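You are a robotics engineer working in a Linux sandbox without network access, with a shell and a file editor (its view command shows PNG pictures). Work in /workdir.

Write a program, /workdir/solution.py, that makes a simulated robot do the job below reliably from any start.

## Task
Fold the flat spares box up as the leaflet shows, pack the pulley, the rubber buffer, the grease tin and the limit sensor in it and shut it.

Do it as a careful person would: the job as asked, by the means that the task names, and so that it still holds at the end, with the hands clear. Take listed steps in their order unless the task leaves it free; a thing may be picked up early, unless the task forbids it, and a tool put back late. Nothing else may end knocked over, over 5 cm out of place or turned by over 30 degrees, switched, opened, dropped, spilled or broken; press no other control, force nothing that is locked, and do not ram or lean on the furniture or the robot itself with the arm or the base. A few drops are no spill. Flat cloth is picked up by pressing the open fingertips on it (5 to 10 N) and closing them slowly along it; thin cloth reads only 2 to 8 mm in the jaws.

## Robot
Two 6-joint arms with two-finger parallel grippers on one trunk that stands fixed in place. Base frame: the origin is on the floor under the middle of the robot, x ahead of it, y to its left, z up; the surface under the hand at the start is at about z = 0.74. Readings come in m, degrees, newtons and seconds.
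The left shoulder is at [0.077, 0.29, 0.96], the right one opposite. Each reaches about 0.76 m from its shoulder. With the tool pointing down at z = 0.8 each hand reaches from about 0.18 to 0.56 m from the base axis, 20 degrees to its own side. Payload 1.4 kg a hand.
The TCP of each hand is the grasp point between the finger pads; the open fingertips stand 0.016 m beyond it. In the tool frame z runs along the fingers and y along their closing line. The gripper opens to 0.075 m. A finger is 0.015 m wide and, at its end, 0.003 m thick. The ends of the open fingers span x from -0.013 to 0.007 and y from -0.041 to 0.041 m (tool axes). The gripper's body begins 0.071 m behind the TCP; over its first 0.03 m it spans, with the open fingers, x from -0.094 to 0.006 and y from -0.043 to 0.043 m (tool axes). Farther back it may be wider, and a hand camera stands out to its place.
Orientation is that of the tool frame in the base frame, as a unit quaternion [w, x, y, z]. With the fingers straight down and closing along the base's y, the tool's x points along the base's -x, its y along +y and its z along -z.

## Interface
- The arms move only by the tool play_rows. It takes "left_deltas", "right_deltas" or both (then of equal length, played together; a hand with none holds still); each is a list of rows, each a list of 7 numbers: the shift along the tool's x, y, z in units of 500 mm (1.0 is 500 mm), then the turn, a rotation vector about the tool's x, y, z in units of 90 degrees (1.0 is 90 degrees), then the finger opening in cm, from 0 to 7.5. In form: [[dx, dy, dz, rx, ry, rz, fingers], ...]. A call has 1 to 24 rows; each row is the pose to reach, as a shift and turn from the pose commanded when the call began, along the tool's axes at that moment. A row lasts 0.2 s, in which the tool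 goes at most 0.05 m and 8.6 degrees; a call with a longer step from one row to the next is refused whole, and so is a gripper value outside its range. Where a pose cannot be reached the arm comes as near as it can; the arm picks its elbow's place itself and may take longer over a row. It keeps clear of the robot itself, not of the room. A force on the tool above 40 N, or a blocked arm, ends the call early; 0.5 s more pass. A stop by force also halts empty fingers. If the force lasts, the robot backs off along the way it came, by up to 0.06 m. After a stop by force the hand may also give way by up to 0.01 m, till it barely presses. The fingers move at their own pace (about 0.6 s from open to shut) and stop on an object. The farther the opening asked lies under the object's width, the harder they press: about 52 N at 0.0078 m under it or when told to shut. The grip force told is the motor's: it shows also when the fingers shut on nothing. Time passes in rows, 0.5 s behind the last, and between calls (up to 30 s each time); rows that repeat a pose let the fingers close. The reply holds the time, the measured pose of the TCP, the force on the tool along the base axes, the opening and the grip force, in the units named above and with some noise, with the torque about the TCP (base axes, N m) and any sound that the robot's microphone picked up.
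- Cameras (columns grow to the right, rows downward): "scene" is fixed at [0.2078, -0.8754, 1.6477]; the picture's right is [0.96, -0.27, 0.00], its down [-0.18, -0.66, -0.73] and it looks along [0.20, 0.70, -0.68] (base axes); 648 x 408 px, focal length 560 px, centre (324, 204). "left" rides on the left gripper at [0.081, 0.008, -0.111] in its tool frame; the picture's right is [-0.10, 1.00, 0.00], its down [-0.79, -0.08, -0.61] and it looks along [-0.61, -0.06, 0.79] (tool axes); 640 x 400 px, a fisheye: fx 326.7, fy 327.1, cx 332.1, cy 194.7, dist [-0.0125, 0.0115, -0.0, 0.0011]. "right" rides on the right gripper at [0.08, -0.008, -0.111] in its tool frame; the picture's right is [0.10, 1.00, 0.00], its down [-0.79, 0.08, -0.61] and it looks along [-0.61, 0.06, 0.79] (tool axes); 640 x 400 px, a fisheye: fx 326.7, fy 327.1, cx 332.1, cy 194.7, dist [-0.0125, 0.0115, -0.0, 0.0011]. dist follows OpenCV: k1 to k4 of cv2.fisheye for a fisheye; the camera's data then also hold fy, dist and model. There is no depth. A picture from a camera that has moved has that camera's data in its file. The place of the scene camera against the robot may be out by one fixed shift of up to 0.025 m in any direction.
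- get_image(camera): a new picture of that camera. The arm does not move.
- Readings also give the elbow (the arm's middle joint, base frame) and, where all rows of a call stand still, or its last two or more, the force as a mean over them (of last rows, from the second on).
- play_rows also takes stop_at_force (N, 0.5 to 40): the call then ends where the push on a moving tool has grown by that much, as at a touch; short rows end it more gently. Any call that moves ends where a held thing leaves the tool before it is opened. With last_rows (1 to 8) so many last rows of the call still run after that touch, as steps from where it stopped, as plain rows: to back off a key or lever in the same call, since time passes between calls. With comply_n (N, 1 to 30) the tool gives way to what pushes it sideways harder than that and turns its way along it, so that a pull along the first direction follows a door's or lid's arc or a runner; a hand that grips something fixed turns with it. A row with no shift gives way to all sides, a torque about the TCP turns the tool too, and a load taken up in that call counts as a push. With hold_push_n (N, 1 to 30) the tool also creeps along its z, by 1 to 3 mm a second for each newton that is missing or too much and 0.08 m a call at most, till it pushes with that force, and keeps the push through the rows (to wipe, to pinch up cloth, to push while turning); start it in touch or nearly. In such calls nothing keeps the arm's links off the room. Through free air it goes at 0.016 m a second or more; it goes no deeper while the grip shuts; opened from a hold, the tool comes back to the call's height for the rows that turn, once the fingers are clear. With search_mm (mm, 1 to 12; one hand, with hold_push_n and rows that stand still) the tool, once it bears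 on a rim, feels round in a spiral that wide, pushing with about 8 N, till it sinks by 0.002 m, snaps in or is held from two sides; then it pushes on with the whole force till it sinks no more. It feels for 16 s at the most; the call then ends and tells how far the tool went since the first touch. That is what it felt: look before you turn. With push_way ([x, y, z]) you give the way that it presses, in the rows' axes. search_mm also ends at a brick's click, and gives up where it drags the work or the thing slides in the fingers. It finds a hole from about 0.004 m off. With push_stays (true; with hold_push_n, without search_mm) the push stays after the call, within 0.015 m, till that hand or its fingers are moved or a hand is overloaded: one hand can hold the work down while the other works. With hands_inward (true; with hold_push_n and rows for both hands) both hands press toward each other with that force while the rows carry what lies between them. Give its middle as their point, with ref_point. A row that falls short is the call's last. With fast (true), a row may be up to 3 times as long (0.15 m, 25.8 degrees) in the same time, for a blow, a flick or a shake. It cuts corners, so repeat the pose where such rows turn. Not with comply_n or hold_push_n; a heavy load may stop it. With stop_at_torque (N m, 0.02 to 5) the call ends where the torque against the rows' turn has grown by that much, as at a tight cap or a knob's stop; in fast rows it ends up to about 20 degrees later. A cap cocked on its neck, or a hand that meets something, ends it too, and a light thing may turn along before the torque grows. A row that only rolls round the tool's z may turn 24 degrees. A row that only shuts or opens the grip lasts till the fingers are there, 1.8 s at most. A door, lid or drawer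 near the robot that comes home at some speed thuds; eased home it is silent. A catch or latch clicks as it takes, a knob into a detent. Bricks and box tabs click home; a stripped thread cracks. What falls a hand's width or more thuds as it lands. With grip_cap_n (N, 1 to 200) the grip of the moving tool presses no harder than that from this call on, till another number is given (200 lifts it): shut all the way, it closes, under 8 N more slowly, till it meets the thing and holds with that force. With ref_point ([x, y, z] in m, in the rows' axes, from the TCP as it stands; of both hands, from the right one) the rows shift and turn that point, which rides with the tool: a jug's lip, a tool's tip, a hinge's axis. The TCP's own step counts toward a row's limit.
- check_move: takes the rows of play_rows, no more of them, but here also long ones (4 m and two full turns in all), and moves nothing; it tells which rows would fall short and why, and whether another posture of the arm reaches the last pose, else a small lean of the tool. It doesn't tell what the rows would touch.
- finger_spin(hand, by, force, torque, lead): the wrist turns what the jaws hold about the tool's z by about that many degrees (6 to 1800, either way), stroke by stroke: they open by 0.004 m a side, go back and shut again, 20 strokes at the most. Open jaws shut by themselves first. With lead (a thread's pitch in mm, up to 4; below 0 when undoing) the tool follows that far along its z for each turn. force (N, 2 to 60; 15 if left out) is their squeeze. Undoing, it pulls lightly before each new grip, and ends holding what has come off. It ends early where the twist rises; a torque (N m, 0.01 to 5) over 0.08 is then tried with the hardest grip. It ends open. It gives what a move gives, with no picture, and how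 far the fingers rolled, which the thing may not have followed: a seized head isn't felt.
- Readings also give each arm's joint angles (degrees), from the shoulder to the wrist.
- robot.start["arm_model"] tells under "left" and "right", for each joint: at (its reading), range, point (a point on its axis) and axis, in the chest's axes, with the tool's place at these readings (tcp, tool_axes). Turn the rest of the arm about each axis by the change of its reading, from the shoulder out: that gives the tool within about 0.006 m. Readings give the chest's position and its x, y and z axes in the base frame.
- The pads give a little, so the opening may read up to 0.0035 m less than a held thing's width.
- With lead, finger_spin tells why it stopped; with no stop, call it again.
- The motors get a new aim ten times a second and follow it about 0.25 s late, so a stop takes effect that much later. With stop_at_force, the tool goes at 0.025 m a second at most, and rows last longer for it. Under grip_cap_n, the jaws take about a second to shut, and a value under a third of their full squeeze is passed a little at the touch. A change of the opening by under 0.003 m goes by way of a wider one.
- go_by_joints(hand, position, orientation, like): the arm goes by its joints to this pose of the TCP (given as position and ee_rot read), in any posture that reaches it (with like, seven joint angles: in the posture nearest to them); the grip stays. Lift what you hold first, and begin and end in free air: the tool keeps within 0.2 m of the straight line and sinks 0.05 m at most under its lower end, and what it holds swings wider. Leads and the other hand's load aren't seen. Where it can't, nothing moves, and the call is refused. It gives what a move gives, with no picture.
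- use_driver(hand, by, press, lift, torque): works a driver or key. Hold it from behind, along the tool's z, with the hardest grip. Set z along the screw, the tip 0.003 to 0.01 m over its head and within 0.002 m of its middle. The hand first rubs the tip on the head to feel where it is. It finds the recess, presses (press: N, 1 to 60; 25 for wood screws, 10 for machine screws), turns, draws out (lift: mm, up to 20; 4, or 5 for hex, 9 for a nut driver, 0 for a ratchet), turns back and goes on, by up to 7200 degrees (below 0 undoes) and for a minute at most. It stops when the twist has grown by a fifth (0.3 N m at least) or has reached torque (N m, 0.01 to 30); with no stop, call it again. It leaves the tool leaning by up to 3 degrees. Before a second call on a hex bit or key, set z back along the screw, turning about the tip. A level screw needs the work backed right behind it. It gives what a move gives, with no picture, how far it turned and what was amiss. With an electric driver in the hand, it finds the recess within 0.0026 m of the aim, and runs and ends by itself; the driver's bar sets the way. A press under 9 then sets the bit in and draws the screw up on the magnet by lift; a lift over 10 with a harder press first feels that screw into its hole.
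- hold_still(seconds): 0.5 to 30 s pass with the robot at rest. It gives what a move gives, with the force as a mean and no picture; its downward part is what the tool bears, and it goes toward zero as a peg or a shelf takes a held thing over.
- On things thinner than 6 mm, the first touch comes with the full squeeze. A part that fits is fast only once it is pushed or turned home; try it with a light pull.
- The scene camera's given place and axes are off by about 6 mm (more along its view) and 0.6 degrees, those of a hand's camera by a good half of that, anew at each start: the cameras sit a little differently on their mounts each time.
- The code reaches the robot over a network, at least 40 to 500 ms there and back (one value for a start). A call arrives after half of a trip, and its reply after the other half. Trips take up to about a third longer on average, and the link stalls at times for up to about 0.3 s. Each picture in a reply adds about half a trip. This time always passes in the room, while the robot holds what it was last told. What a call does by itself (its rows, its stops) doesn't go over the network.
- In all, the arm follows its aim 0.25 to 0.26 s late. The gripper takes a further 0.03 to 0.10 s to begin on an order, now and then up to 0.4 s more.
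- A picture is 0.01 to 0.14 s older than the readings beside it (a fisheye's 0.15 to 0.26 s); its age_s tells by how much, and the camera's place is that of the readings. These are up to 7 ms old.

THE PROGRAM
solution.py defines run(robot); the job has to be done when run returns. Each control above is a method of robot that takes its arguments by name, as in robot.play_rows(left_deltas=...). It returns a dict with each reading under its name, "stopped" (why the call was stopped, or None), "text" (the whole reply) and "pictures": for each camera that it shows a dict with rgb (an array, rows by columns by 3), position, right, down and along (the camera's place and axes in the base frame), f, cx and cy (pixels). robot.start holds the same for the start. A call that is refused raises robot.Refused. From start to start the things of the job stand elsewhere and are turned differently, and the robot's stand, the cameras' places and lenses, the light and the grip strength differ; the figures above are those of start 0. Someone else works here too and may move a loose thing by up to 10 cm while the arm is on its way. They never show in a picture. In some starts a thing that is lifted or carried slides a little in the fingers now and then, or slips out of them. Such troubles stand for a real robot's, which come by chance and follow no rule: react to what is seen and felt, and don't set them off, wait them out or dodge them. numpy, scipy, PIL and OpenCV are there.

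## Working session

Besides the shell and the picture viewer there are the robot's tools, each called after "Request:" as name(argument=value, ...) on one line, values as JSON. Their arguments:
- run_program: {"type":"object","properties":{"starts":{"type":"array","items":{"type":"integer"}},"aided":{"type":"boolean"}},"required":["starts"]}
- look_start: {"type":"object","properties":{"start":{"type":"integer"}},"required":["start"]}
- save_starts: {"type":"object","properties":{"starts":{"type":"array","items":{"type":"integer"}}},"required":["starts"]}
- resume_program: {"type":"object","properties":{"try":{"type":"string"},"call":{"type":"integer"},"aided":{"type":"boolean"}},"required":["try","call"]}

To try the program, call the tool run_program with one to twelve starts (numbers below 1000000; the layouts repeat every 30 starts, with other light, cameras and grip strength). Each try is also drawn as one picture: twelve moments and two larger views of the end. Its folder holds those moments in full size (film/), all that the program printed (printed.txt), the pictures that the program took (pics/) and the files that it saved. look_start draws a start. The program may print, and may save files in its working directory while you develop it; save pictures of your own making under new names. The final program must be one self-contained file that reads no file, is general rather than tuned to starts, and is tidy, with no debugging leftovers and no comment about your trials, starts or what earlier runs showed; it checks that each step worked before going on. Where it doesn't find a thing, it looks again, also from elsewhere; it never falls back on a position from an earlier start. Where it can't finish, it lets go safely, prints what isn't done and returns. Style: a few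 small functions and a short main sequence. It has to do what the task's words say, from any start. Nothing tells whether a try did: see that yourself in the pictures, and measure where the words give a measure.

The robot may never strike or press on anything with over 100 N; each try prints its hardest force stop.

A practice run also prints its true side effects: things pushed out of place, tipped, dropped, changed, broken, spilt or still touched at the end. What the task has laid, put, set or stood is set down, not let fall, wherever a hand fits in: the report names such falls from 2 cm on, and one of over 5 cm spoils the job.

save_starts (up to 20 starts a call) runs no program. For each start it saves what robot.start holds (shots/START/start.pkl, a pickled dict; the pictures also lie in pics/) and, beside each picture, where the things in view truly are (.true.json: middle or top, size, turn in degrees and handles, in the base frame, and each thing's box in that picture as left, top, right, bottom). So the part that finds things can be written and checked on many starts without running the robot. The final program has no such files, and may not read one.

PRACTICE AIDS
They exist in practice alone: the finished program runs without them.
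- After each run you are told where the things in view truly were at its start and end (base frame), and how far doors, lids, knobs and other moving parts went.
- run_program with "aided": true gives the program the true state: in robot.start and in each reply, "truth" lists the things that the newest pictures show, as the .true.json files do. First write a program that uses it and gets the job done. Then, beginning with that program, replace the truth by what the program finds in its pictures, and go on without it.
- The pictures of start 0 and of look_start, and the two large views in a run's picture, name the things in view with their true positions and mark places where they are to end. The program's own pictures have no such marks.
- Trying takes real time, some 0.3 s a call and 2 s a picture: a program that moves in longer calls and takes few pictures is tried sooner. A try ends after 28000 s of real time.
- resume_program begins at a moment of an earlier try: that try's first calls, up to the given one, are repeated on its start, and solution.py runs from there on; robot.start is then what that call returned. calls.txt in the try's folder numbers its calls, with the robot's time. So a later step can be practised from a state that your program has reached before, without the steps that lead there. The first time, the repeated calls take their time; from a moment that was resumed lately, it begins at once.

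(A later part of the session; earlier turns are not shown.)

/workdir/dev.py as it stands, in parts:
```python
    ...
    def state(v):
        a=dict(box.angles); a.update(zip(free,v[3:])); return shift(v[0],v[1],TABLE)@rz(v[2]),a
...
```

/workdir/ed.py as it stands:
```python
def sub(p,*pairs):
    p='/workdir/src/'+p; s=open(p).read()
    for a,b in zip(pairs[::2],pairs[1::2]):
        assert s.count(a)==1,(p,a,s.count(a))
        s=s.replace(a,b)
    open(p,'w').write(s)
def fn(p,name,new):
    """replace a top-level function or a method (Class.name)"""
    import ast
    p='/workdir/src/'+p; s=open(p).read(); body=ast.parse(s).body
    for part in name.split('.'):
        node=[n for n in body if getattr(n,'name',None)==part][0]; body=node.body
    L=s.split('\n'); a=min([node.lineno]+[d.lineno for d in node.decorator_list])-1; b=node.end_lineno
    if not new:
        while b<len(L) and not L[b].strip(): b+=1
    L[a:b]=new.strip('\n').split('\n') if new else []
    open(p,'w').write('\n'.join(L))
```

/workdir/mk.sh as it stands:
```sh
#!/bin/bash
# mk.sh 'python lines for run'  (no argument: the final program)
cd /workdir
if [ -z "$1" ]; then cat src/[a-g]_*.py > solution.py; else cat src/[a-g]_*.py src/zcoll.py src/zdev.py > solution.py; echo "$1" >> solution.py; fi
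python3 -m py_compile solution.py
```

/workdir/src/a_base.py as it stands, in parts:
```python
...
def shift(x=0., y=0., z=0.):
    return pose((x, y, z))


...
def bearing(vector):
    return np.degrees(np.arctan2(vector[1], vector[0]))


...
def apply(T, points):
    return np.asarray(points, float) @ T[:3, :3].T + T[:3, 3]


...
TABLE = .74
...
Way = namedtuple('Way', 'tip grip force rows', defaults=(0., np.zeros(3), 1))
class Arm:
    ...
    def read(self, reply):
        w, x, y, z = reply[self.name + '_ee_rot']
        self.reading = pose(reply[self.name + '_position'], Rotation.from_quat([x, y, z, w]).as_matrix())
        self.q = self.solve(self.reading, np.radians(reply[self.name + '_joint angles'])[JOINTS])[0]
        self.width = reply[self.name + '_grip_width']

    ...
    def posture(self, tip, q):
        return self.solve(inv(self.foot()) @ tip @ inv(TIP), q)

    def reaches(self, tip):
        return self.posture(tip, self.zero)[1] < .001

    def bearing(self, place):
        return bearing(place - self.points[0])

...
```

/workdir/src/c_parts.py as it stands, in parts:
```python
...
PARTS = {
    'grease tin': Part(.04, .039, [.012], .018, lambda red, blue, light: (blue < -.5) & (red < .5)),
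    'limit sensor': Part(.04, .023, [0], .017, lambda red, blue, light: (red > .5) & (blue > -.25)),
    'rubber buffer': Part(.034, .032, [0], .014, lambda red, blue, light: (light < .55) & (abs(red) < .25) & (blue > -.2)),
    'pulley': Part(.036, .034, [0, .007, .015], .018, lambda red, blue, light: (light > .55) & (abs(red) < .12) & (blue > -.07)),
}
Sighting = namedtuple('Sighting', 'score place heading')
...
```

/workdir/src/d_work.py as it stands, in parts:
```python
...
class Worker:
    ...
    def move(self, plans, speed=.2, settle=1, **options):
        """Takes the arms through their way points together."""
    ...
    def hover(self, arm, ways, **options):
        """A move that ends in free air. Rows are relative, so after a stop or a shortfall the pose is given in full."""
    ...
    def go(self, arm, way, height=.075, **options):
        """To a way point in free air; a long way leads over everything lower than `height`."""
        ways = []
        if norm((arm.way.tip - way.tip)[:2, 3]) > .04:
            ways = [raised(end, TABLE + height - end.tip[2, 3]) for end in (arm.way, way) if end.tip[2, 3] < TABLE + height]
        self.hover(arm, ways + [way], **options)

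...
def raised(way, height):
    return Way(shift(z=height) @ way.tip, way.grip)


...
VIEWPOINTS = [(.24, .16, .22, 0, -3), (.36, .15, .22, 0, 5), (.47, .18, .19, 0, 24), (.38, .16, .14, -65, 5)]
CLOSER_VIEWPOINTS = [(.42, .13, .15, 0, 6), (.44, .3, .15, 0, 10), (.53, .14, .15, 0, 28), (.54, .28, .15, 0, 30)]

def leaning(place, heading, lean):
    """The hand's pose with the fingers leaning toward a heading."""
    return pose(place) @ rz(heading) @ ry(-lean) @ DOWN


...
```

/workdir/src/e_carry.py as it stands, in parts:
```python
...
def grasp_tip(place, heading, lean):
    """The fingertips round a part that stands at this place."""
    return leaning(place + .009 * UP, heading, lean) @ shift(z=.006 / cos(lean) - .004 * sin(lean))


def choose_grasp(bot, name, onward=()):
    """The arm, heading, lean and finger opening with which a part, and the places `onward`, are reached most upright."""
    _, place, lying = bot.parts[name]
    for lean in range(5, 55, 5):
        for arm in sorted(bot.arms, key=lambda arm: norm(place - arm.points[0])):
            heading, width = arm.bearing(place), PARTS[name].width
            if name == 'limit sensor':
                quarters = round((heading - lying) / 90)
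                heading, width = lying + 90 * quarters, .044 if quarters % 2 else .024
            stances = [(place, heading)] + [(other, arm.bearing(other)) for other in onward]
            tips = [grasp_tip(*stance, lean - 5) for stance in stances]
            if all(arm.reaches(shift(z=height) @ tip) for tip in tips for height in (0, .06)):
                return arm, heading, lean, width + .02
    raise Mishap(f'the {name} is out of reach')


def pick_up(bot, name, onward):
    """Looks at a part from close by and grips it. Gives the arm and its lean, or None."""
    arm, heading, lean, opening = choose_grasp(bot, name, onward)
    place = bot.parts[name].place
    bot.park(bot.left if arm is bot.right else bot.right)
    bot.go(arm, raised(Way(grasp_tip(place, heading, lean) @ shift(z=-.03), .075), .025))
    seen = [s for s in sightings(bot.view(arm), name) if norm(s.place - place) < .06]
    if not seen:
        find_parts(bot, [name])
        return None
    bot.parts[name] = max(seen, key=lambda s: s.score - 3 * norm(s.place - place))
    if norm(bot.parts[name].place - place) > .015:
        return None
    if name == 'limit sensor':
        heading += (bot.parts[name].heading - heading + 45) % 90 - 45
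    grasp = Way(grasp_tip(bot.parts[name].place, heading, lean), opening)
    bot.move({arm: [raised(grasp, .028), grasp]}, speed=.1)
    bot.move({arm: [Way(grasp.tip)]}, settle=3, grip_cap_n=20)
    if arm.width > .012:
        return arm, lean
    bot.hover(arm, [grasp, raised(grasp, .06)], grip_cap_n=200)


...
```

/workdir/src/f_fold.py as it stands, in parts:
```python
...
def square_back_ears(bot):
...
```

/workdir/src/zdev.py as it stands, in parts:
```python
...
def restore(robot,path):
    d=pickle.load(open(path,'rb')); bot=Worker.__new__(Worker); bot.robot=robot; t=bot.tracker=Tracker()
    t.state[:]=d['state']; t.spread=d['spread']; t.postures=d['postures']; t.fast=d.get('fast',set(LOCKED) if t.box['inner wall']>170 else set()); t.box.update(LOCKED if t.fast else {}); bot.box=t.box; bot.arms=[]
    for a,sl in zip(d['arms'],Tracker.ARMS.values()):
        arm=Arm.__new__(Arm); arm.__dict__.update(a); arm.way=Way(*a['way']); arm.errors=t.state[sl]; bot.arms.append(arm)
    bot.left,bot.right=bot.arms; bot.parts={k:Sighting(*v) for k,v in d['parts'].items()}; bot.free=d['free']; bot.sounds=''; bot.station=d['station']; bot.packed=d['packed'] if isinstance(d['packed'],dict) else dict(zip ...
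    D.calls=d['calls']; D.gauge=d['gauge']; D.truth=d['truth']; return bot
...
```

View /workdir/runs/105_start165/film.png

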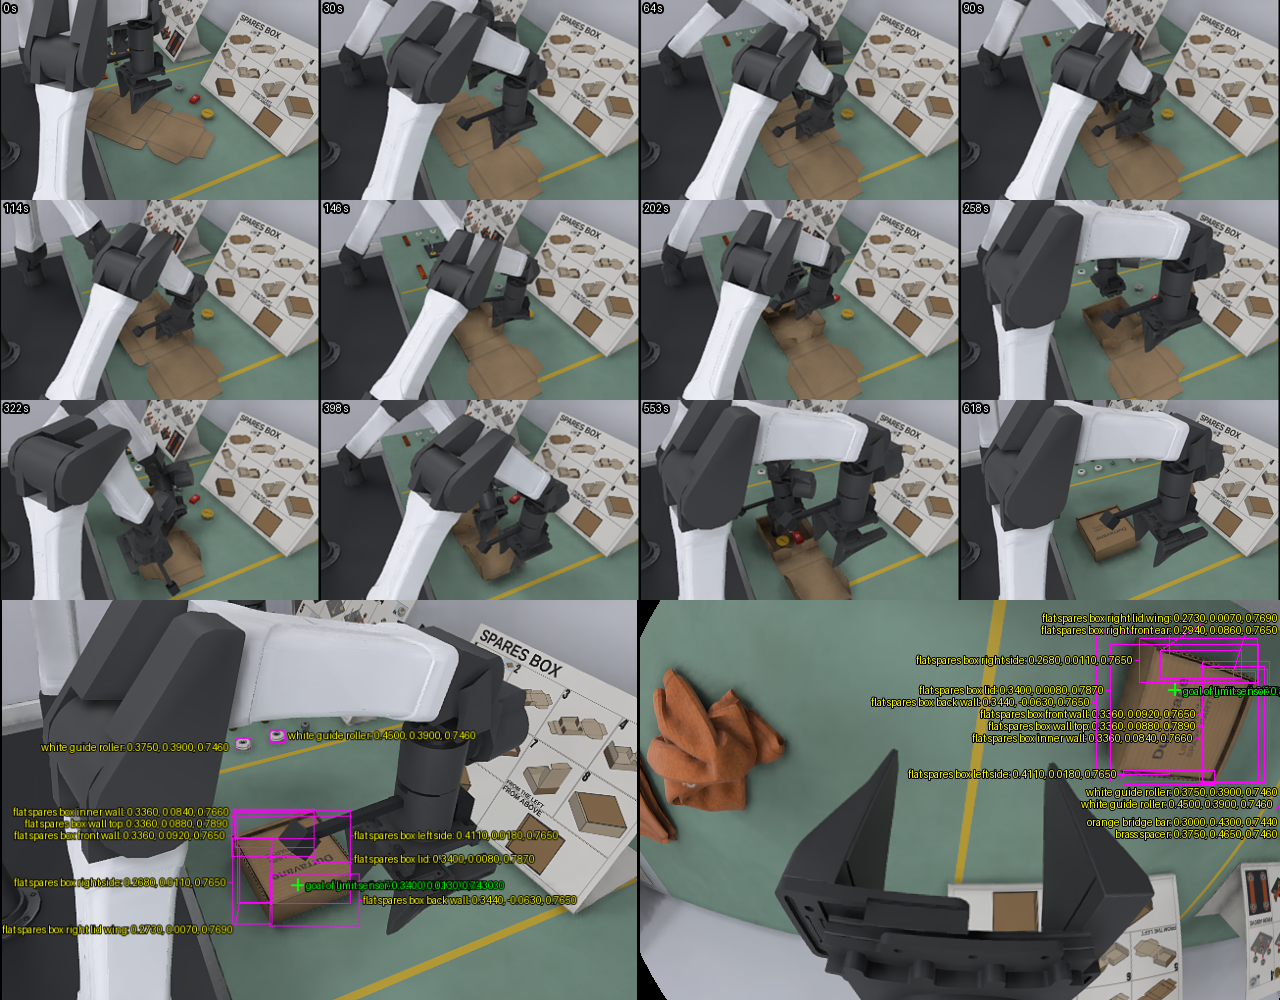

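View /workdir/v/a.png

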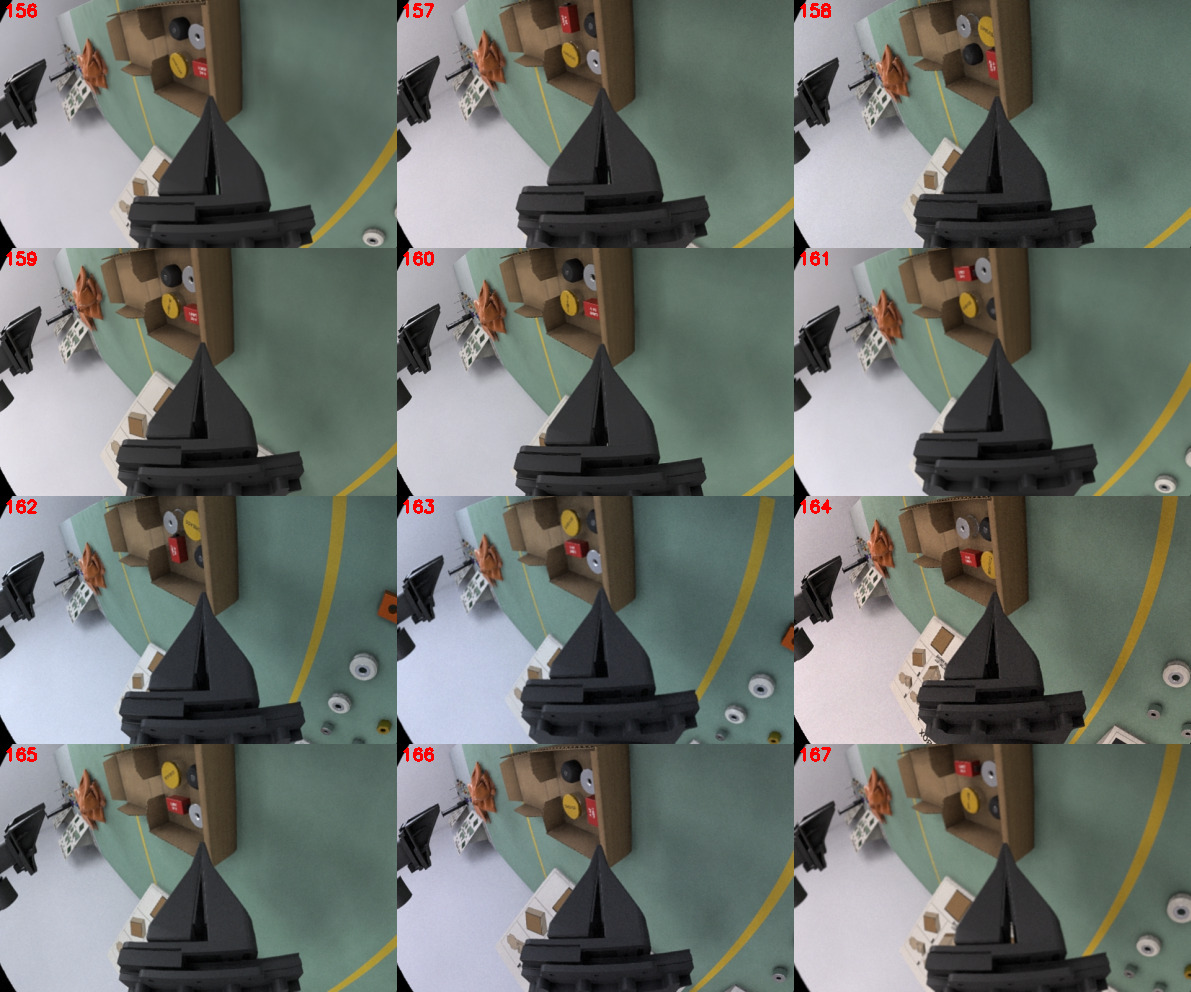

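```bash
cd /workdir && grep -v -E "play_rows$|get_image$" runs/105_start165/calls.txt | head -30; echo; for s in 165 158; do echo $s; python3 - <<EOF
L=[l.split() for l in open('runs/105_start$s/calls.txt')]
print([ (L[i][0],L[i][1]) for i in range(len(L)-1) if L[i][3]=='get_image' and L[i+1][3]=='get_image'])
EOF
done
```

```text
18 28.2 s go_by_joints
21 30.5 s go_by_joints
133 227.1 s go_by_joints
145 253.0 s go_by_joints
228 388.9 s go_by_joints
269 456.4 s go_by_joints
280 466.0 s go_by_joints
287 477.5 s go_by_joints
289 479.6 s go_by_joints

165
[('2', '2.2'), ('5', '4.4'), ('8', '6.5'), ('11', '9.8'), ('271', '458.8'), ('274', '460.9'), ('277', '463.0'), ('291', '481.3'), ('294', '483.6'), ('297', '485.7')]
158
[('2', '2.4'), ('5', '5.8'), ('8', '9.0'), ('11', '13.4'), ('17', '29.1'), ('151', '287.9'), ('154', '291.3'), ('157', '294.5')]
```

```bash
cd /workdir && sed -n 245,304p runs/105_start165/calls.txt | awk '{printf "%s:%s:%s ", $1,$2,substr($4,1,3)}'; echo; python3 - <<'EOF'
import cv2,glob,numpy as np
L=[l.split() for l in open('runs/105_start165/calls.txt')]
G=[l for l in L if l[3]=='get_image']
P=sorted(glob.glob('runs/105_start165/pics/*.png'))
print(len(G),len(P),P[:5])
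P=P[len(P)-len(G):]
sel=[(g,p) for g,p in zip(G,P) if 425<float(g[1])<505]
print([(g[0],g[1],p[-13:]) for g,p in sel])
keep=[s for s in sel if s[0][0] not in ('272','275','277','278','292','295','297','298')][:12]
ims=[]
for g,p in keep:
    im=cv2.imread(p); im=cv2.resize(np.uint8(np.clip(im*(110/im.mean()),0,255)),None,fx=.62,fy=.62,interpolation=cv2.INTER_AREA)
    cv2.putText(im,g[0]+' '+g[1]+p[-10:-4],(4,16),0,.55,(0,0,255),2); ims.append(im)
while len(ims)%3: ims.append(ims[0]*0)
cv2.imwrite('v/b.png',np.vstack([np.hstack(ims[i:i+3]) for i in range(0,len(ims),3)]))
EOF
```

```text
245:414.5:get 246:418.3:pla 247:420.3:pla 248:420.4:get 249:422.2:pla 250:422.3:get 251:426.1:pla 252:428.1:pla 253:428.3:get 254:430.7:pla 255:433.1:pla 256:433.3:get 257:437.0:pla 258:440.3:pla 259:441.7:pla 260:442.8:pla 261:445.7:pla 262:445.8:get 263:447.6:pla 264:450.0:pla 265:452.4:pla 266:453.5:pla 267:453.6:get 268:455.6:pla 269:456.4:go_ 270:458.7:pla 271:458.8:get 272:459.0:get 273:460.7:pla 274:460.9:get 275:461.1:get 276:462.9:pla 277:463.0:get 278:463.2:get 279:465.1:pla 280:466.0:go_ 281:468.2:pla 282:468.3:get 283:471.1:pla 284:472.5:pla 285:474.4:pla 286:476.6:pla 287:477.5:go_ 288:478.7:pla 289:479.6:go_ 290:481.2:pla 291:481.3:get 292:481.6:get 293:483.5:pla 294:483.6:get 295:483.8:get 296:485.6:pla 297:485.7:get 298:485.9:get 299:495.7:pla 300:498.5:pla 301:498.6:get 302:500.4:pla 303:502.8:pla 304:506.2:pla 
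84 87 ['runs/105_start165/pics/000_left.png', 'runs/105_start165/pics/000_right.png', 'runs/105_start165/pics/000_scene.png', 'runs/105_start165/pics/002_left.png', 'runs/105_start165/pics/003_right.png']
[('253', '428.3', '294_right.png'), ('256', '433.3', '/297_left.png'), ('262', '445.8', '/304_left.png'), ('267', '453.6', '/309_left.png'), ('271', '458.8', '/313_left.png'), ('272', '459.0', '314_right.png'), ('274', '460.9', '/316_left.png'), ('275', '461.1', '317_right.png'), ('277', '463.0', '/319_left.png'), ('278', '463.2', '320_right.png'), ('282', '468.3', '/325_left.png'), ('291', '481.3', '/334_left.png'), ('292', '481.6', '335_right.png'), ('294', '483.6', '/337_left.png'), ('295', '483.8', '338_right.png'), ('297', '485.7', '/340_left.png'), ('298', '485.9', '341_right.png'), ('301', '498.6', '/345_left.png')]
```

View /workdir/v/b.png

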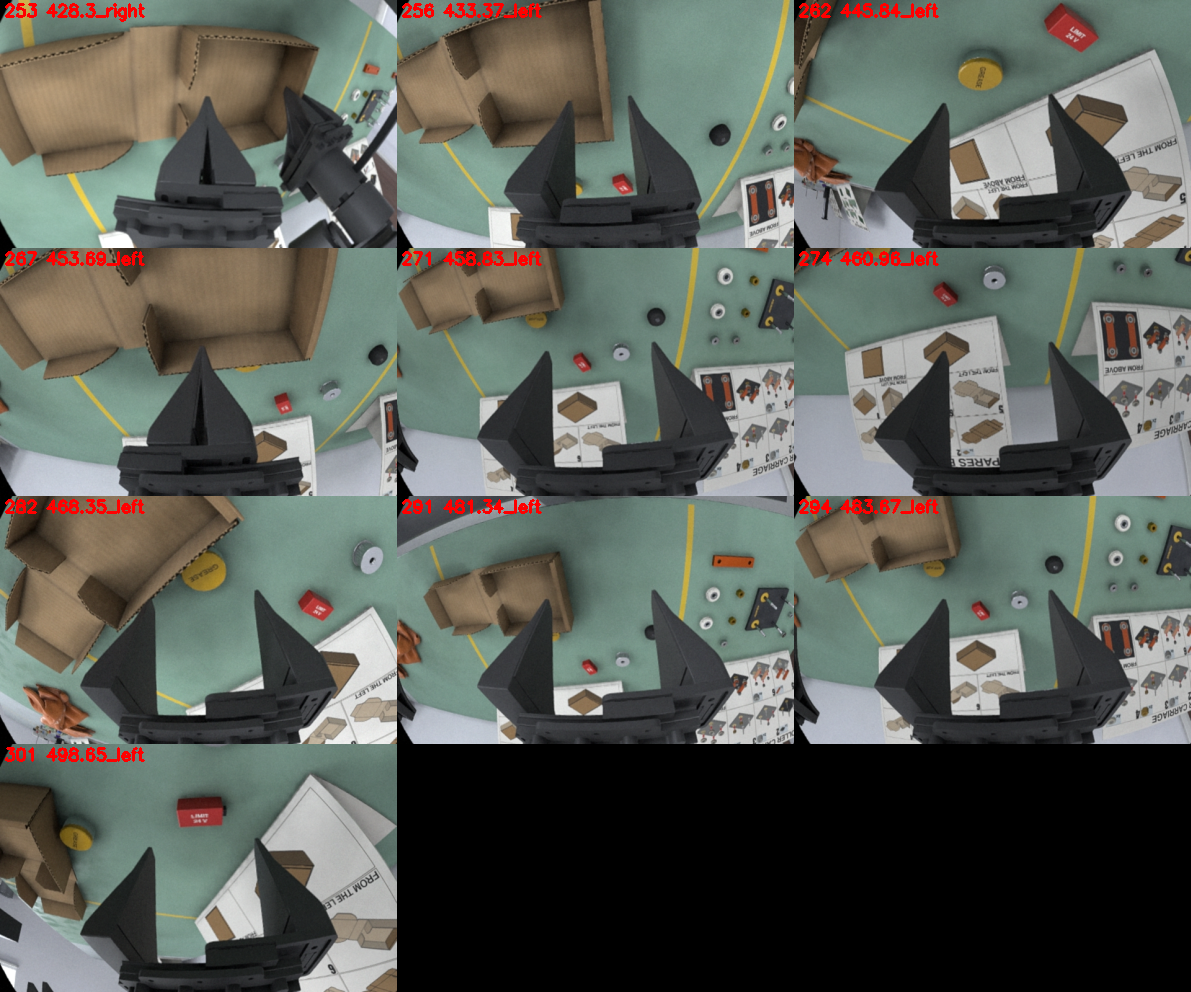

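```bash
cd /workdir && cat src/zdev.py
```

```text
# ======== development
import pickle,sys,time,traceback,os
np.set_printoptions(formatter={'float':lambda v:f'{v:.0f}'},linewidth=250)
TN={k:'flat spares box '+k.replace('far','left').replace('near','right').replace('wing','lid wing').replace('flap','lid flap') for k in PANELS if k!='base'}
SH={k:''.join(w[0] for w in k.split()).upper() if ' ' in k else k for k in PANELS}
SH.update({'front wall':'front','far wing':'Fwing','near wing':'Nwing','back wall':'back','inner wall':'inner','wall top':'top'})
class D: tries=2; calls=0; out=None; truth={}; fresh={}; gauge=np.zeros(3); mingap=(1,''); looks=[]; fix=False; bot=None; verbose=0
def P(*a): print(D.calls,*a,file=D.out,flush=True); print(D.calls,*a,file=D.det,flush=True)
def caller(depth=2):
    f=sys._getframe(depth)
    while f.f_code.co_name in ('move','hover','go','braced','park','dmove','dlook','look','<lambda>','act','call','note'): f=f.f_back
    return f.f_code.co_name
class Proxy:
    def __init__(s,r): s.r=r; s.start=r.start; s.Refused=r.Refused
    def __getattr__(s,n):
        def call(**kw):
            D.calls+=1
            try: rep=getattr(s.r,n)(**kw)
            except s.r.Refused as e: P('  ! refused',n,str(e)[:150]); raise
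            if n=='go_by_joints': P('  ! resync',kw['hand'])
            if n=='get_image':
                D.fresh={t['name']:t for t in rep.get('truth',[])}; D.truth.update(D.fresh)
            D.reply=rep
            if n=='get_image' and 'heard' in rep['text']: P('  ! picture',[l for l in rep['text'].split('\n') if 'heard' in l])
            for l in rep['text'].split('\n'):
                if l.strip() and n!='get_image' and 'joints allow' not in l and not l.startswith(('t:','left_','right_','chest','stops so')): P('  !',caller(),l[:170])
            b=D.bot
            if n=='play_rows': D.last=(caller(),rep)
            if b and n!='get_image':
                g=gap(*[spheres(a,a.q+a.unread(a.weight(a.q)),a.width) for a in b.arms])
                if g[0]<.006: P(f'  ~ gap {g[0]*1000:.0f} {g[1]}')
            return rep
        return call
def true_angles():
    a={k:D.fresh[n]['now'] for k,n in TN.items() if n in D.fresh}
    if 'inner wall' in a and 'wall top' in a: D.split=f"{a['wall top']:.0f}+{a['inner wall']:.0f}"; a['inner wall']+=a['wall top']
    else: a.pop('inner wall',None); D.split=''
    a.pop('wall top',None); return a
def true_pose():
    t=D.fresh.get('flat spares box')
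    return None if t is None else np.array([*t['centre'][:2],(t['yaw']+360)%360-180])
_track=Tracker.track
def dtrack(s,view,moved):
    tip=lambda: (inv(s.box.pose)@view.arm.hand(view.q,view.weight)@TIP)[:3,3]
    rec=dict(call=D.calls,tag=caller(),state=s.state.copy(),spread=s.spread.copy(),postures=dict(s.postures),arm=view.arm.name,q=view.q,width=view.width,moved=dict(moved),true=true_angles(),pose=true_pose(),lens={k:v for k,v in view.lens.items() if k!='rgb'})
    before=tip(); t=time.process_time(); ok=_track(s,view,moved); t=time.process_time()-t; rec['after']=s.state.copy()
    with open('looks.pkl','ab') as f: pickle.dump(rec,f)
    tr=rec['true']; b=s.box
    ang=' '.join(f"{SH[k]}={b[k]:.0f}"+((f"({D.split})" if k=='inner wall' else f"({tr[k]:.0f})") if k in tr else '') for k in STATE[3:] if k in moved or k in tr and abs(tr[k]-b[k])>5)
    tp=rec['pose']; e='' if tp is None else (b.state[:3]-tp-D.gauge)*[1000,1000,1]
    P(rec['tag'],view.arm.name[0],('' if ok else 'LOST ')+f'{s.agreement(view):.2f}',f'd{(tip()-before)*1000}',ang,f'e{e}' if tp is not None and (abs(e).max()>3.5 or D.verbose) else '',f'slow{t:.1f}' if t>1.2 else '')
    if D.fix:
        for k in tr:
            if abs(tr[k]-b[k])>12: b[k]=tr[k]; P('  FIX',k)
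    return ok
Tracker.track=dtrack
_recover=Tracker.recover
def drecover(s,views):
    before=s.state.copy(); spread=s.spread.copy(); ok=_recover(s,views); D.fresh=D.truth; tr=true_angles(); b=s.box; tp=true_pose()
    P('recover',ok,[round(float(s.agreement(v)),2) for v in views],' '.join(f"{SH[k]}={b[k]:.0f}({tr[k]:.0f})" for k in tr if abs(tr[k]-b[k])>4),tp is not None and (b.state[:3]-tp-D.gauge)*[1000,1000,1])
    if D.fix:
        for k in tr:
            if abs(tr[k]-b[k])>9: b[k]=tr[k]
    return ok
Tracker.recover=drecover

_move=Worker.move
def dmove(s,plans,*a,**kw):
    r=_move(s,plans,*a,**kw); c=caller(); Bi=inv(s.box.pose)
    print(D.calls,c,*[f"| {arm.name[0].upper() if arm in plans else arm.name[0]} {(Bi@arm.tip())[:3,3]*1000} lag{Bi[:3,:3]@arm.lag()*1000} w{arm.width*1000:.1f} F{Bi[:3,:3]@np.array(D.reply.get(arm.name+'_mean force',D.reply[arm.name+'_force']))} want{-Bi[:3,:3]@arm.way.force}" for arm in s.arms],file=D.det,flush=True)
    return r
Worker.move=dmove
_pick=pick_up
def pick_up(bot,name,onward):
    r=_pick(bot,name,onward); t=D.truth.get(name)
    P('pick',name,r and f'{r[0].name} lean{r[1]} w{r[0].width*1000:.1f}','err',t and (bot.parts[name].place[:2]-t['centre'][:2]-D.gauge[:2])*1000); return r
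def save(bot,tag):
    arms=[{k:v for k,v in a.__dict__.items() if k!='errors'} for a in bot.arms]
    for a in arms: a['way']=tuple(a['way'])
    pickle.dump(dict(state=bot.tracker.state,spread=bot.tracker.spread,postures=bot.tracker.postures,arms=arms,parts={k:tuple(v) for k,v in bot.parts.items()},free=bot.free,station=bot.station,packed=bot.packed,fast=bot.tracker.fast,calls=D.calls,gauge=D.gauge,truth=D.truth),open(tag+'.pkl','wb'))
    P('== SAVE',tag,bot.box.state[:3]*[1000,1000,1],f'cpu {time.process_time():.0f}')
def restore(robot,path):
    d=pickle.load(open(path,'rb')); bot=Worker.__new__(Worker); bot.robot=robot; t=bot.tracker=Tracker()
    t.state[:]=d['state']; t.spread=d['spread']; t.postures=d['postures']; t.fast=d.get('fast',set(LOCKED) if t.box['inner wall']>170 else set()); t.box.update(LOCKED if t.fast else {}); bot.box=t.box; bot.arms=[]
    for a,sl in zip(d['arms'],Tracker.ARMS.values()):
        arm=Arm.__new__(Arm); arm.__dict__.update(a); arm.way=Way(*a['way']); arm.errors=t.state[sl]; bot.arms.append(arm)
    bot.left,bot.right=bot.arms; bot.parts={k:Sighting(*v) for k,v in d['parts'].items()}; bot.free=d['free']; bot.sounds=''; bot.station=d['station']; bot.packed=d['packed'] if isinstance(d['packed'],dict) else dict(zip(d['packed'],SLOTS))
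    D.calls=d['calls']; D.gauge=d['gauge']; D.truth=d['truth']; return bot
def after_survey(bot):
    t=D.truth.get('flat spares box')
    if t: D.gauge=bot.box.state[:3]-[*t['centre'][:2],(t['yaw']+360)%360-180]
    P('gauge',D.gauge*[1000,1000,1],{k.split()[-1]:((v.place[:2]-D.truth[k]['centre'][:2]-D.gauge[:2])*1000,round(float(v.score),2)) for k,v in bot.parts.items() if k in D.truth},'edge',GRID[bot.free>0][:,0].min().round(3))
    cv2.imwrite('free.png',bot.free[::-1,::-1]*255)
def dev(robot,steps=None,resume=None):
    D.out=open('out.txt','w'); D.det=open('det.txt','w'); robot=Proxy(robot); D.truth={t['name']:t for t in robot.start.get('truth',[])}
    if resume:
        import glob
        f=[f for f in glob.glob(f'/workdir/runs/{resume[0]:03d}_*/{resume[1]}.pkl') if f.split('/')[-2].split('_')[1]==os.getcwd().split('_')[-1]]
        bot=restore(robot,(f or glob.glob(f'/workdir/runs/{resume[0]:03d}_*/{resume[1]}.pkl'))[0])
        steps=steps or STEPS[[s.__name__ for s in STEPS].index(resume[1])+1:]
    else: bot=Worker(robot); pickle.dump({k:v for k,v in robot.start.items() if k!='pictures'},open('start.pkl','wb'))
    D.bot=bot
    try:
        for st in steps or STEPS:
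            for attempt in range(D.tries):
                try:
                    if attempt: start_over(bot,0 if attempt%2 else .04)
                    st(bot); break
                except (Mishap,robot.Refused) as e:
                    P('MISHAP',e)
                    if attempt==D.tries-1: raise
            if st is survey: after_survey(bot)
            save(bot,st.__name__)
        P('DONE')
    except (Mishap,robot.Refused) as e: P('UNFINISHED',e)
    except Exception: P('CRASH',traceback.format_exc()[-500:]); return
    carry_out(bot,let_go)
_view=Worker.view
def dview(s,arm):
    v=_view(s,arm)
    with open('views.pkl','ab') as f: pickle.dump(dict(call=D.calls,tag=caller(),arm=arm.name,q=v.q,width=v.width,state=s.tracker.state.copy(),truth=D.fresh,lens={k:x for k,x in v.lens.items() if k!='rgb'}),f)
    return v
Worker.view=dview
def tr(bot,tag,arm=None,keys=('front wall','wall top','inner wall','far side','near side','far front ear','near front ear')):
    arm=arm or bot.left; rep=D.reply; seen={}
    for cam in ('scene',arm.name):
        bot.robot.get_image(camera=cam); seen.update(D.fresh)
        if all(TN[k] in seen for k in keys): break
    Bi=inv(bot.box.pose); D.reply=rep; D.fresh=seen; tp=true_pose()
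    P('TR',tag,(Bi@arm.tip())[:3,3]*1000,f'w{arm.width*1000:.1f} g{rep[arm.name+"_grip_force"]:.0f}','F',Bi[:3,:3]@np.array(rep.get(arm.name+'_mean force',rep[arm.name+'_force'])),' '.join(f"{SH[k]}={seen[TN[k]]['now']:.0f}" for k in keys if TN[k] in seen),'' if tp is None else (tp+D.gauge-bot.box.state[:3])*[1000,1000,1])
def here(): return int(os.getcwd().split('start')[-1].split('/')[0].split('_')[0])
```

```bash
cd /workdir && cp -r src old/src_104 && cat > /tmp/x.py <<'EOF'
from ed import *
sub('e_carry.py', '''def choose_grasp(''', '''def wall_normal(bot, place):
    """The heading away from the wall of the folded box that a place lies hard by, or None."""
    x, y, _ = apply(inv(bot.box.pose), place)
    if bot.tracker.fast and x > -.075 and .075 < max(abs(x), abs(y)) < .11:
        return bot.box['heading'] + 90 * round(bearing((x, y)) / 90)


def choose_grasp(''',
'''    _, place, lying = bot.parts[name]
''', '''    _, place, lying = bot.parts[name]
    normal = wall_normal(bot, place)
''',
'''            heading, width = arm.bearing(place), PARTS[name].width
''', '''            heading, width = arm.bearing(place) if normal is None else normal, PARTS[name].width
''',
'''    bot.go(arm, raised(Way(grasp_tip(place, heading, lean) @ shift(z=-.03), .075), .025))
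''', '''    normal = wall_normal(bot, place)        # a wall would hide the part, so the hand then looks along it
    facing, height = (heading, .025) if normal is None else (normal + np.copysign(70, arm.bearing(place) - normal), .045)
    bot.go(arm, raised(Way(grasp_tip(place, facing, lean) @ shift(z=-.03), .075), height))
''',
'''    bot.move({arm: [raised(grasp, .028), grasp]}, speed=.1)
''', '''    if normal is not None:
        bot.hover(arm, [raised(grasp, .07)])
    bot.move({arm: [raised(grasp, .028), grasp]}, speed=.1)
''')
sub('d_work.py', '''(.53, .14, .15, 0, 28), (.54, .28, .15, 0, 30)]''', '''(.53, .14, .15, 0, 28), (.54, .28, .15, 0, 30),
                     (.46, .16, .14, -65, 5)]''')
EOF
PYTHONPATH=. python3 /tmp/x.py; grep -H "SAVE square" runs/10[0-3]_*/out.txt runs/09[6-9]_*/out.txt | tail -12; grep -h "pick" runs/103_*/out.txt | tail -12
cat > /tmp/t.py <<'EOF'
import sys,glob; sys.argv=['x']
src=''.join(open(f).read() for f in sorted(glob.glob('src/[a-g]_*.py'))+['src/zcoll.py','src/zdev.py'])
exec(src)
for f in glob.glob('runs/103_*/square_back_ears.pkl'):
    bot=restore(None,f); print(f,bot.box.state[:3]*[1000,1000,1],{k:v.place*1000 for k,v in bot.parts.items()})
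    for x,y in [(.095,-.07),(.095,0),(.095,.07),(.06,.1),(0,.1),(-.06,.1),(.06,-.1),(0,-.1),(-.05,-.1)]:
        p=apply(bot.box.pose,(x,y,0)); bot.parts['pulley']=Sighting(1,p,0)
        try:
            arm,h,lean,_=choose_grasp(bot,'pulley'); n=wall_normal(bot,p)
            print(x,y,arm.name,round(h),lean,arm.reaches(shift(z=.045)@grasp_tip(p,n+np.copysign(70,arm.bearing(p)-n),lean)@shift(z=-.03)),np.degrees(arm.posture(grasp_tip(p,h,lean),arm.zero)[0]))
        except Mishap as e: print(x,y,e)
    print([a.reaches(leaning((.46,a.side*.16,TABLE+.14),a.side*-65,5)) for a in bot.arms], np.degrees(bot.left.limits).T)
    break
EOF
python3 /tmp/t.py
```

```text
runs/103_start130/out.txt:256 == SAVE square_back_ears [331 4 0] cpu 22
runs/103_start133/out.txt:267 == SAVE square_back_ears [333 1 0] cpu 22
runs/098_start21/out.txt:432 == SAVE square_back_ears [334 2 0] cpu 34
runs/098_start30/out.txt:309 == SAVE square_back_ears [332 1 -0] cpu 27
runs/098_start31/out.txt:244 == SAVE square_back_ears [333 4 0] cpu 18
runs/098_start32/out.txt:278 == SAVE square_back_ears [333 2 0] cpu 19
runs/098_start37/out.txt:337 == SAVE square_back_ears [334 3 0] cpu 26
runs/098_start39/out.txt:310 == SAVE square_back_ears [332 6 -0] cpu 26
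runs/098_start40/out.txt:257 == SAVE square_back_ears [335 2 1] cpu 19
runs/098_start41/out.txt:271 == SAVE square_back_ears [333 2 0] cpu 20
runs/098_start59/out.txt:285 == SAVE square_back_ears [332 4 1] cpu 20
runs/098_start8/out.txt:395 == SAVE square_back_ears [332 3 1] cpu 28
261 pick grease tin right lean35 w39.7 err [1 1]
270 pick limit sensor right lean30 w43.5 err [-1 1]
279 pick rubber buffer left lean20 w32.8 err [-1 -8]
288 pick pulley left lean20 w32.3 err [0 -7]
272 pick limit sensor right lean35 w44.0 err [-4 -6]
281 pick pulley right lean35 w33.0 err [-3 -3]
290 pick grease tin left lean20 w39.8 err [1 -7]
299 pick rubber buffer left lean20 w33.0 err [5 -6]
runs/103_start130/square_back_ears.pkl [331 4 0] {'grease tin': array([594, -32, 740]), 'limit sensor': array([602, -132, 740]), 'rubber buffer': array([545, 66, 740]), 'pulley': array([602, 300, 740])}
0.095 -0.07 right 0 5 True [31 54 77 45 92 31]
0.095 0 left 0 5 True [37 61 63 52 93 37]
0.095 0.07 left 0 5 True [30 52 81 43 92 30]
0.06 0.1 left 90 5 True [27 38 107 38 94 117]
0 0.1 right 90 10 True [57 61 62 49 84 -33]
-0.06 0.1 right 90 5 True [64 58 67 50 87 -26]
0.06 -0.1 right -90 5 True [28 39 104 39 94 118]
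0 -0.1 left -90 5 True [57 64 57 55 87 -32]
-0.05 -0.1 left -90 5 True [62 57 70 48 87 -27]
[np.True_, np.True_] [[-148 -88 16 -88 2 -118]
 [173 118 175 88 178 118]]
```

```bash
cd /workdir && ./mk.sh 'def plant(bot,name,x,y,heading):
    spot=apply(bot.box.pose,(x,y,0)); old=Arm.bearing
    Arm.bearing=lambda s,p: bot.box["heading"]+heading if p is spot else old(s,p)
    carry(bot,name,spot); Arm.bearing=old
def planting(bot):
    inspect(bot,bot.left,.07)
    plant(bot,"grease tin",.097,0,0); plant(bot,"pulley",.0,.101,90)
    bot.robot.get_image(camera="scene")
    P({k:apply(inv(bot.box.pose),D.truth[k]["centre"])*1000+np.r_[D.gauge[:2],0]*1000 for k in PARTS})
    find_parts(bot,["grease tin","pulley"])
    P({k:(apply(inv(bot.box.pose),v.place)*1000,round(float(v.score),2)) for k,v in bot.parts.items()})
def run(robot): D.tries=3; dev(robot,[planting,pack],resume=(103,"square_back_ears"))'
```

```text
(no output)
```

Request:
resume_program(try="103_start130", call=256, aided=true)

```text
start 130: the program ran to its end; ended at 517 s after 61 calls; force stops 0; side effects: none; picture: runs/106_start130/film.png
truly, at the start (base frame, m): flat spares box middle [0.342, 0.135, 0.741], turned -168.0 degrees; pulley middle [0.595, 0.299, 0.749], turned -13.0 degrees; flat spares box inside top [0.342, 0.133, 0.743], turned -168.0 degrees; rubber buffer middle [0.538, 0.063, 0.749], turned 164.0 degrees; grease tin middle [0.586, -0.035, 0.749], turned -167.0 degrees; limit sensor middle [0.593, -0.137, 0.748], turned -88.0 degrees; flat spares box front wall middle [0.32, 0.233, 0.741], turned to -0.0 degrees (shut 90.0, open 0.0); flat spares box wall top middle [0.314, 0.259, 0.741], turned to -0.0 degrees (shut 90.0, open 0.0); flat spares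 box left front ear middle [0.412, 0.255, 0.741], turned to -0.0 degrees (shut 90.0, open 0.0); flat spares box inner wall middle [0.309, 0.285, 0.741], turned to 0.0 degrees (shut 90.0, open 0.0); flat spares box left side middle [0.435, 0.155, 0.741], turned to -0.0 degrees (shut 90.0, open 0.0); orange t-shirt middle [0.46, -0.608, 0.766], its own corners (two of the hem, then the upper outer ends) [[0.405, -0.631, 0.746], [0.431, -0.584, 0.742], [0.469, -0.641, 0.741], [0.459, -0.462, 0.747]], the middle of its top edge [0.5, -0.57, 0.742], 20% lying open; white guide roller middle [0.375, 0.39, 0.746], turned -90.0 degrees; flat spares box right front ear middle [0.227, 0.215, 0.741], turned to -0.0 degrees (shut 90.0, open 0.0); white guide roller middle [0.45, 0.39, 0.746], turned -90.0 degrees; flat spares box right side middle [0.249, 0.114, 0.741], turned to -0.0 degrees (shut 90.0, open 0.0)
truly, at the end (base frame, m): flat spares box middle [0.319, 0.005, 0.742], turned -180.0 degrees; pulley middle [0.595, 0.299, 0.749], turned -13.0 degrees; flat spares box inside top [0.319, 0.003, 0.743], turned -180.0 degrees; rubber buffer middle [0.538, 0.063, 0.749], turned 164.0 degrees; grease tin middle [0.417, 0.008, 0.749], turned -158.0 degrees; limit sensor middle [0.593, -0.137, 0.748], turned -88.0 degrees; flat spares box lid flap middle [0.321, -0.272, 0.757], turned to 56.8 degrees (shut 90.0, open 0.0); flat spares box right lid wing middle [0.254, -0.194, 0.759], turned to 91.3 degrees (shut 90.0, open 0.0); flat spares box left lid wing middle [0.387, -0.193, 0.759], turned to 91.5 degrees (shut 90.0, open 0.0); flat spares box lid middle [0.32, -0.191, 0.741], turned to 0.0 degrees (shut 90.0, open 0.0); flat spares box wall top middle [0.318, 0.078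, 0.789], turned to 82.1 degrees (shut 90.0, open 0.0); flat spares box front wall middle [0.318, 0.082, 0.765], turned to 89.5 degrees (shut 90.0, open 0.0); flat spares box inner wall middle [0.318, 0.074, 0.766], turned to 96.9 degrees (shut 90.0, open 0.0); flat spares box right front ear middle [0.275, 0.078, 0.766], turned to 89.6 degrees (shut 90.0, open 0.0); flat spares box back wall middle [0.32, -0.096, 0.742], turned to -0.0 degrees (shut 90.0, open 0.0); flat spares box right back ear middle [0.274, -0.069, 0.765], turned to 90.2 degrees (shut 90.0, open 0.0)
truly, parts that move: flat spares box front wall turns from 90 (shut) to 0 (open) degrees: -0 at the start, -0.4 to 92.6 on the way, 89.5 at the end; flat spares box wall top turns from 90 (shut) to 0 (open) degrees: -0 at the start, -0.6 to 86.3 on the way, 82.1 at the end; flat spares box left front ear turns from 90 (shut) to 0 (open) degrees: -0 at the start, -16.9 to 141.2 on the way, 89.6 at the end; flat spares box inner wall turns from 90 (shut) to 0 (open) degrees: 0 at the start, -0.1 to 123.3 on the way, 96.9 at the end; flat spares box left side turns from 90 (shut) to 0 (open) degrees: -0 at the start, -0 to 142.6 on the way, 91.6 at the end; flat spares box right front ear turns from 90 (shut) to 0 (open) degrees: -0 at the start, -22.7 to 134 on the way, 89.6 at the end; flat spares box right side turns from 90 (shut) to 0 (open) degrees: -0 at the start, -0 to 145.1 on the way, 89 at the end; flat spares box right lid wing turns from 90 (shut) to 0 (open) degrees: 0 at the start, 0 to 172 on the way, 91.3 at the end
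```

```bash
cd /workdir; cat runs/106_start130/out.txt | cut -c1-220; head -30 runs/106_start130/det.txt | cut -c1-200; ls runs/106_start130/pics | head -50 | tr '\n' ' '
```

```text
258 inspect l 0.95 d[-1 -2 0]   
263 pick grease tin right lean35 w39.8 err [1 1]
266 MISHAP the pulley is out of reach
279 recover True [0.96, 0.98, 0.86, 0.96, 0.73, 0.88]  [1 -5 -0]
281 inspect l 0.95 d[4 1 1]  e[-3 -6 -0] 
286 pick grease tin left lean10 w39.9 err [-2 -10]
289 MISHAP the pulley is out of reach
302 recover True [0.97, 0.99, 0.93, 0.95, 0.88, 0.85]  [1 -5 0]
304 inspect l 0.95 d[4 1 0]  e[-3 -6 0] 
310 pick grease tin left lean5 w39.9 err [-4 -8]
313 MISHAP the pulley is out of reach
313 UNFINISHED the pulley is out of reach
257 inspect | L [32 71 120] lag[-2 -1 0] w74.6 F[-8 4 -0] want[0 0 0] | r [-13 -245 200] lag[1 1 -0] w0.0 F[-1 1 -2] want[0 0 0]
258 inspect l 0.95 d[-1 -2 0]   
259 pick_up | L [-13 235 200] lag[0 -1 -0] w74.6 F[6 -1 1] want[0 0 0] | r [-11 -246 200] lag[1 1 -0] w0.0 F[-0 0 -3] want[0 0 0]
260 pick_up | l [-13 236 201] lag[1 -2 -1] w74.6 F[4 -1 -0] want[0 0 0] | R [248 -42 54] lag[2 -1 1] w74.7 F[-8 -4 1] want[0 0 0]
262 pick_up | l [-13 236 201] lag[1 -2 -1] w74.6 F[3 -1 -0] want[0 0 0] | R [263 -35 5] lag[3 -0 -0] w59.0 F[3 0 7] want[0 0 0]
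263 pick_up | l [-13 236 201] lag[1 -2 -1] w74.6 F[3 -1 0] want[0 0 0] | R [265 -35 5] lag[1 -1 -1] w39.8 F[1 0 5] want[0 0 0]
263 pick grease tin right lean35 w39.8 err [1 1]
264 carry | l [-13 236 201] lag[1 -2 -1] w74.6 F[4 -1 1] want[0 0 0] | R [100 1 32] lag[0 -1 2] w39.7 F[5 6 -4] want[0 0 0]
265 carry | l [-13 236 201] lag[1 -2 -1] w74.6 F[2 -1 -0] want[0 0 0] | R [108 1 12] lag[-8 -1 -6] w39.7 F[1 -0 7] want[0 0 0]
266 carry | l [-13 236 201] lag[1 -2 -1] w74.6 F[2 -0 0] want[0 0 0] | R [102 -2 39] lag[-2 2 0] w49.3 F[1 -0 -3] want[0 0 0]
266 MISHAP the pulley is out of reach
267 let_go | L [-13 236 201] lag[1 -2 -1] w74.6 F[2 -1 -0] want[0 0 0] | R [101 -3 38] lag[-1 3 1] w49.3 F[1 0 -4] want[0 0 0]
268 let_go | L [-7 236 263] lag[-5 -2 1] w74.6 F[-5 1 -3] want[0 0 0] | R [103 -3 104] lag[-3 3 -1] w57.3 F[0 -0 -3] want[0 0 0]
269 let_go | L [-13 236 200] lag[1 -2 -0] w74.6 F[1 0 2] want[0 0 0] | r [102 -3 103] lag[-2 3 -1] w57.3 F[-0 -0 -4] want[0 0 0]
270 let_go | l [-12 236 200] lag[-1 -2 0] w74.6 F[-0 1 3] want[0 0 0] | R [-9 -245 201] lag[-1 -0 -1] w57.3 F[-2 -0 -3] want[0 0 0]
271 look_around | L [-93 153 221] lag[1 1 -1] w74.6 F[4 -2 1] want[0 0 0] | R [-90 -166 220] lag[-0 0 -0] w75.0 F[5 2 1] want[0 0 0]
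274 look_around | L [29 146 220] lag[-1 -1 0] w74.6 F[-7 1 -3] want[0 0 0] | R [30 -156 219] lag[-0 1 1] w75.0 F[-6 -2 -2] want[0 0 0]
277 look_around | L [137 177 190] lag[0 -2 0] w74.6 F[-1 0 3] want[0 0 0] | R [138 -186 190] lag[2 1 0] w75.0 F[-4 -3 0] want[0 0 0]
279 recover True [0.96, 0.98, 0.86, 0.96, 0.73, 0.88]  [1 -5 -0]
280 inspect | L [30 70 120] lag[0 -0 0] w74.6 F[-3 2 -0] want[0 0 0] | r [139 -183 191] lag[-0 0 -1] w75.0 F[-1 -1 1] want[0 0 0]
281 inspect l 0.95 d[4 1 1]  e[-3 -6 -0] 
282 pick_up | l [33 71 120] lag[0 -0 -0] w74.6 F[-0 0 1] want[0 0 0] | R [-7 -241 200] lag[0 -0 0] w75.0 F[6 2 0] want[0 0 0]
283 pick_up | L [115 3 59] lag[0 -0 -1] w74.6 F[0 1 2] want[0 0 0] | r [-7 -241 200] lag[0 -0 0] w75.0 F[5 1 1] want[0 0 0]
285 pick_up | L [111 -7 4] lag[1 0 -1] w58.6 F[-2 1 3] want[0 0 0] | r [-7 -241 200] lag[1 -0 0] w75.0 F[4 1 0] want[0 0 0]
286 pick_up | L [113 -6 4] lag[-0 0 -0] w39.9 F[-2 2 3] want[0 0 0] | r [-8 -241 200] lag[1 -0 0] w75.0 F[4 1 1] want[0 0 0]
286 pick grease tin left lean10 w39.9 err [-2 -10]
287 carry | L [98 1 31] lag[0 -1 1] w39.9 F[8 -6 -2] want[0 0 0] | r [-8 -241 200] lag[1 -0 0] w75.0 F[3 2 1] want[0 0 0]
288 carry | L [98 0 4] lag[-0 -0 0] w39.9 F[-3 3 2] want[0 0 0] | r [-8 -241 200] lag[1 -0 0] w75.0 F[4 1 0] want[0 0 0]
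289 carry | L [99 1 35] lag[-1 -1 2] w49.5 F[1 -1 -3] want[0 0 0] | r [-8 -241 200] lag[1 -0 0] w75.0 F[3 1 -0] want[0 0 0]
289 MISHAP the pulley is out of reach
297_left.json 297_left.png 299_left.json 299_left.png 302_right.json 302_right.png 314_left.json 314_left.png 315_right.json 315_right.png 317_left.json 317_left.png 318_right.json 318_right.png 320_left.json 320_left.png 321_right.json 321_right.png 324_left.json 324_left.png 327_left.json 327_left.png 338_left.json 338_left.png 339_right.json 339_right.png 342_left.json 342_left.png 343_right.json 343_right.png 345_left.json 345_left.png 346_right.json 346_right.png 348_left.json 348_left.png 351_left.json 351_left.png 
```

```bash
cd /workdir && ./mk.sh 'def plant(bot,name,x,y,heading=None):
    spot=apply(bot.box.pose,(x,y,0)); old=Arm.bearing
    if heading is not None: Arm.bearing=lambda s,p: bot.box["heading"]+heading if p is spot else old(s,p)
    try: carry(bot,name,spot)
    finally: Arm.bearing=old
def planting(bot):
    inspect(bot,bot.left,.07)
    plant(bot,"grease tin",.15,0); plant(bot,"grease tin",.096,0,0); plant(bot,"pulley",.03,.15); plant(bot,"pulley",-.02,.1,90)
    find_parts(bot,["grease tin","pulley"])
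    c=D.truth["flat spares box"]["centre"]
    P("true",{k:(np.array(D.truth[k]["centre"])-c)*1000 for k in PARTS})
    P({k:(apply(inv(bot.box.pose),v.place)*1000,round(float(v.score),2)) for k,v in bot.parts.items()})
def run(robot): D.tries=2; dev(robot,[planting,pack],resume=(103,"square_back_ears"))'
```

```text
(no output)
```

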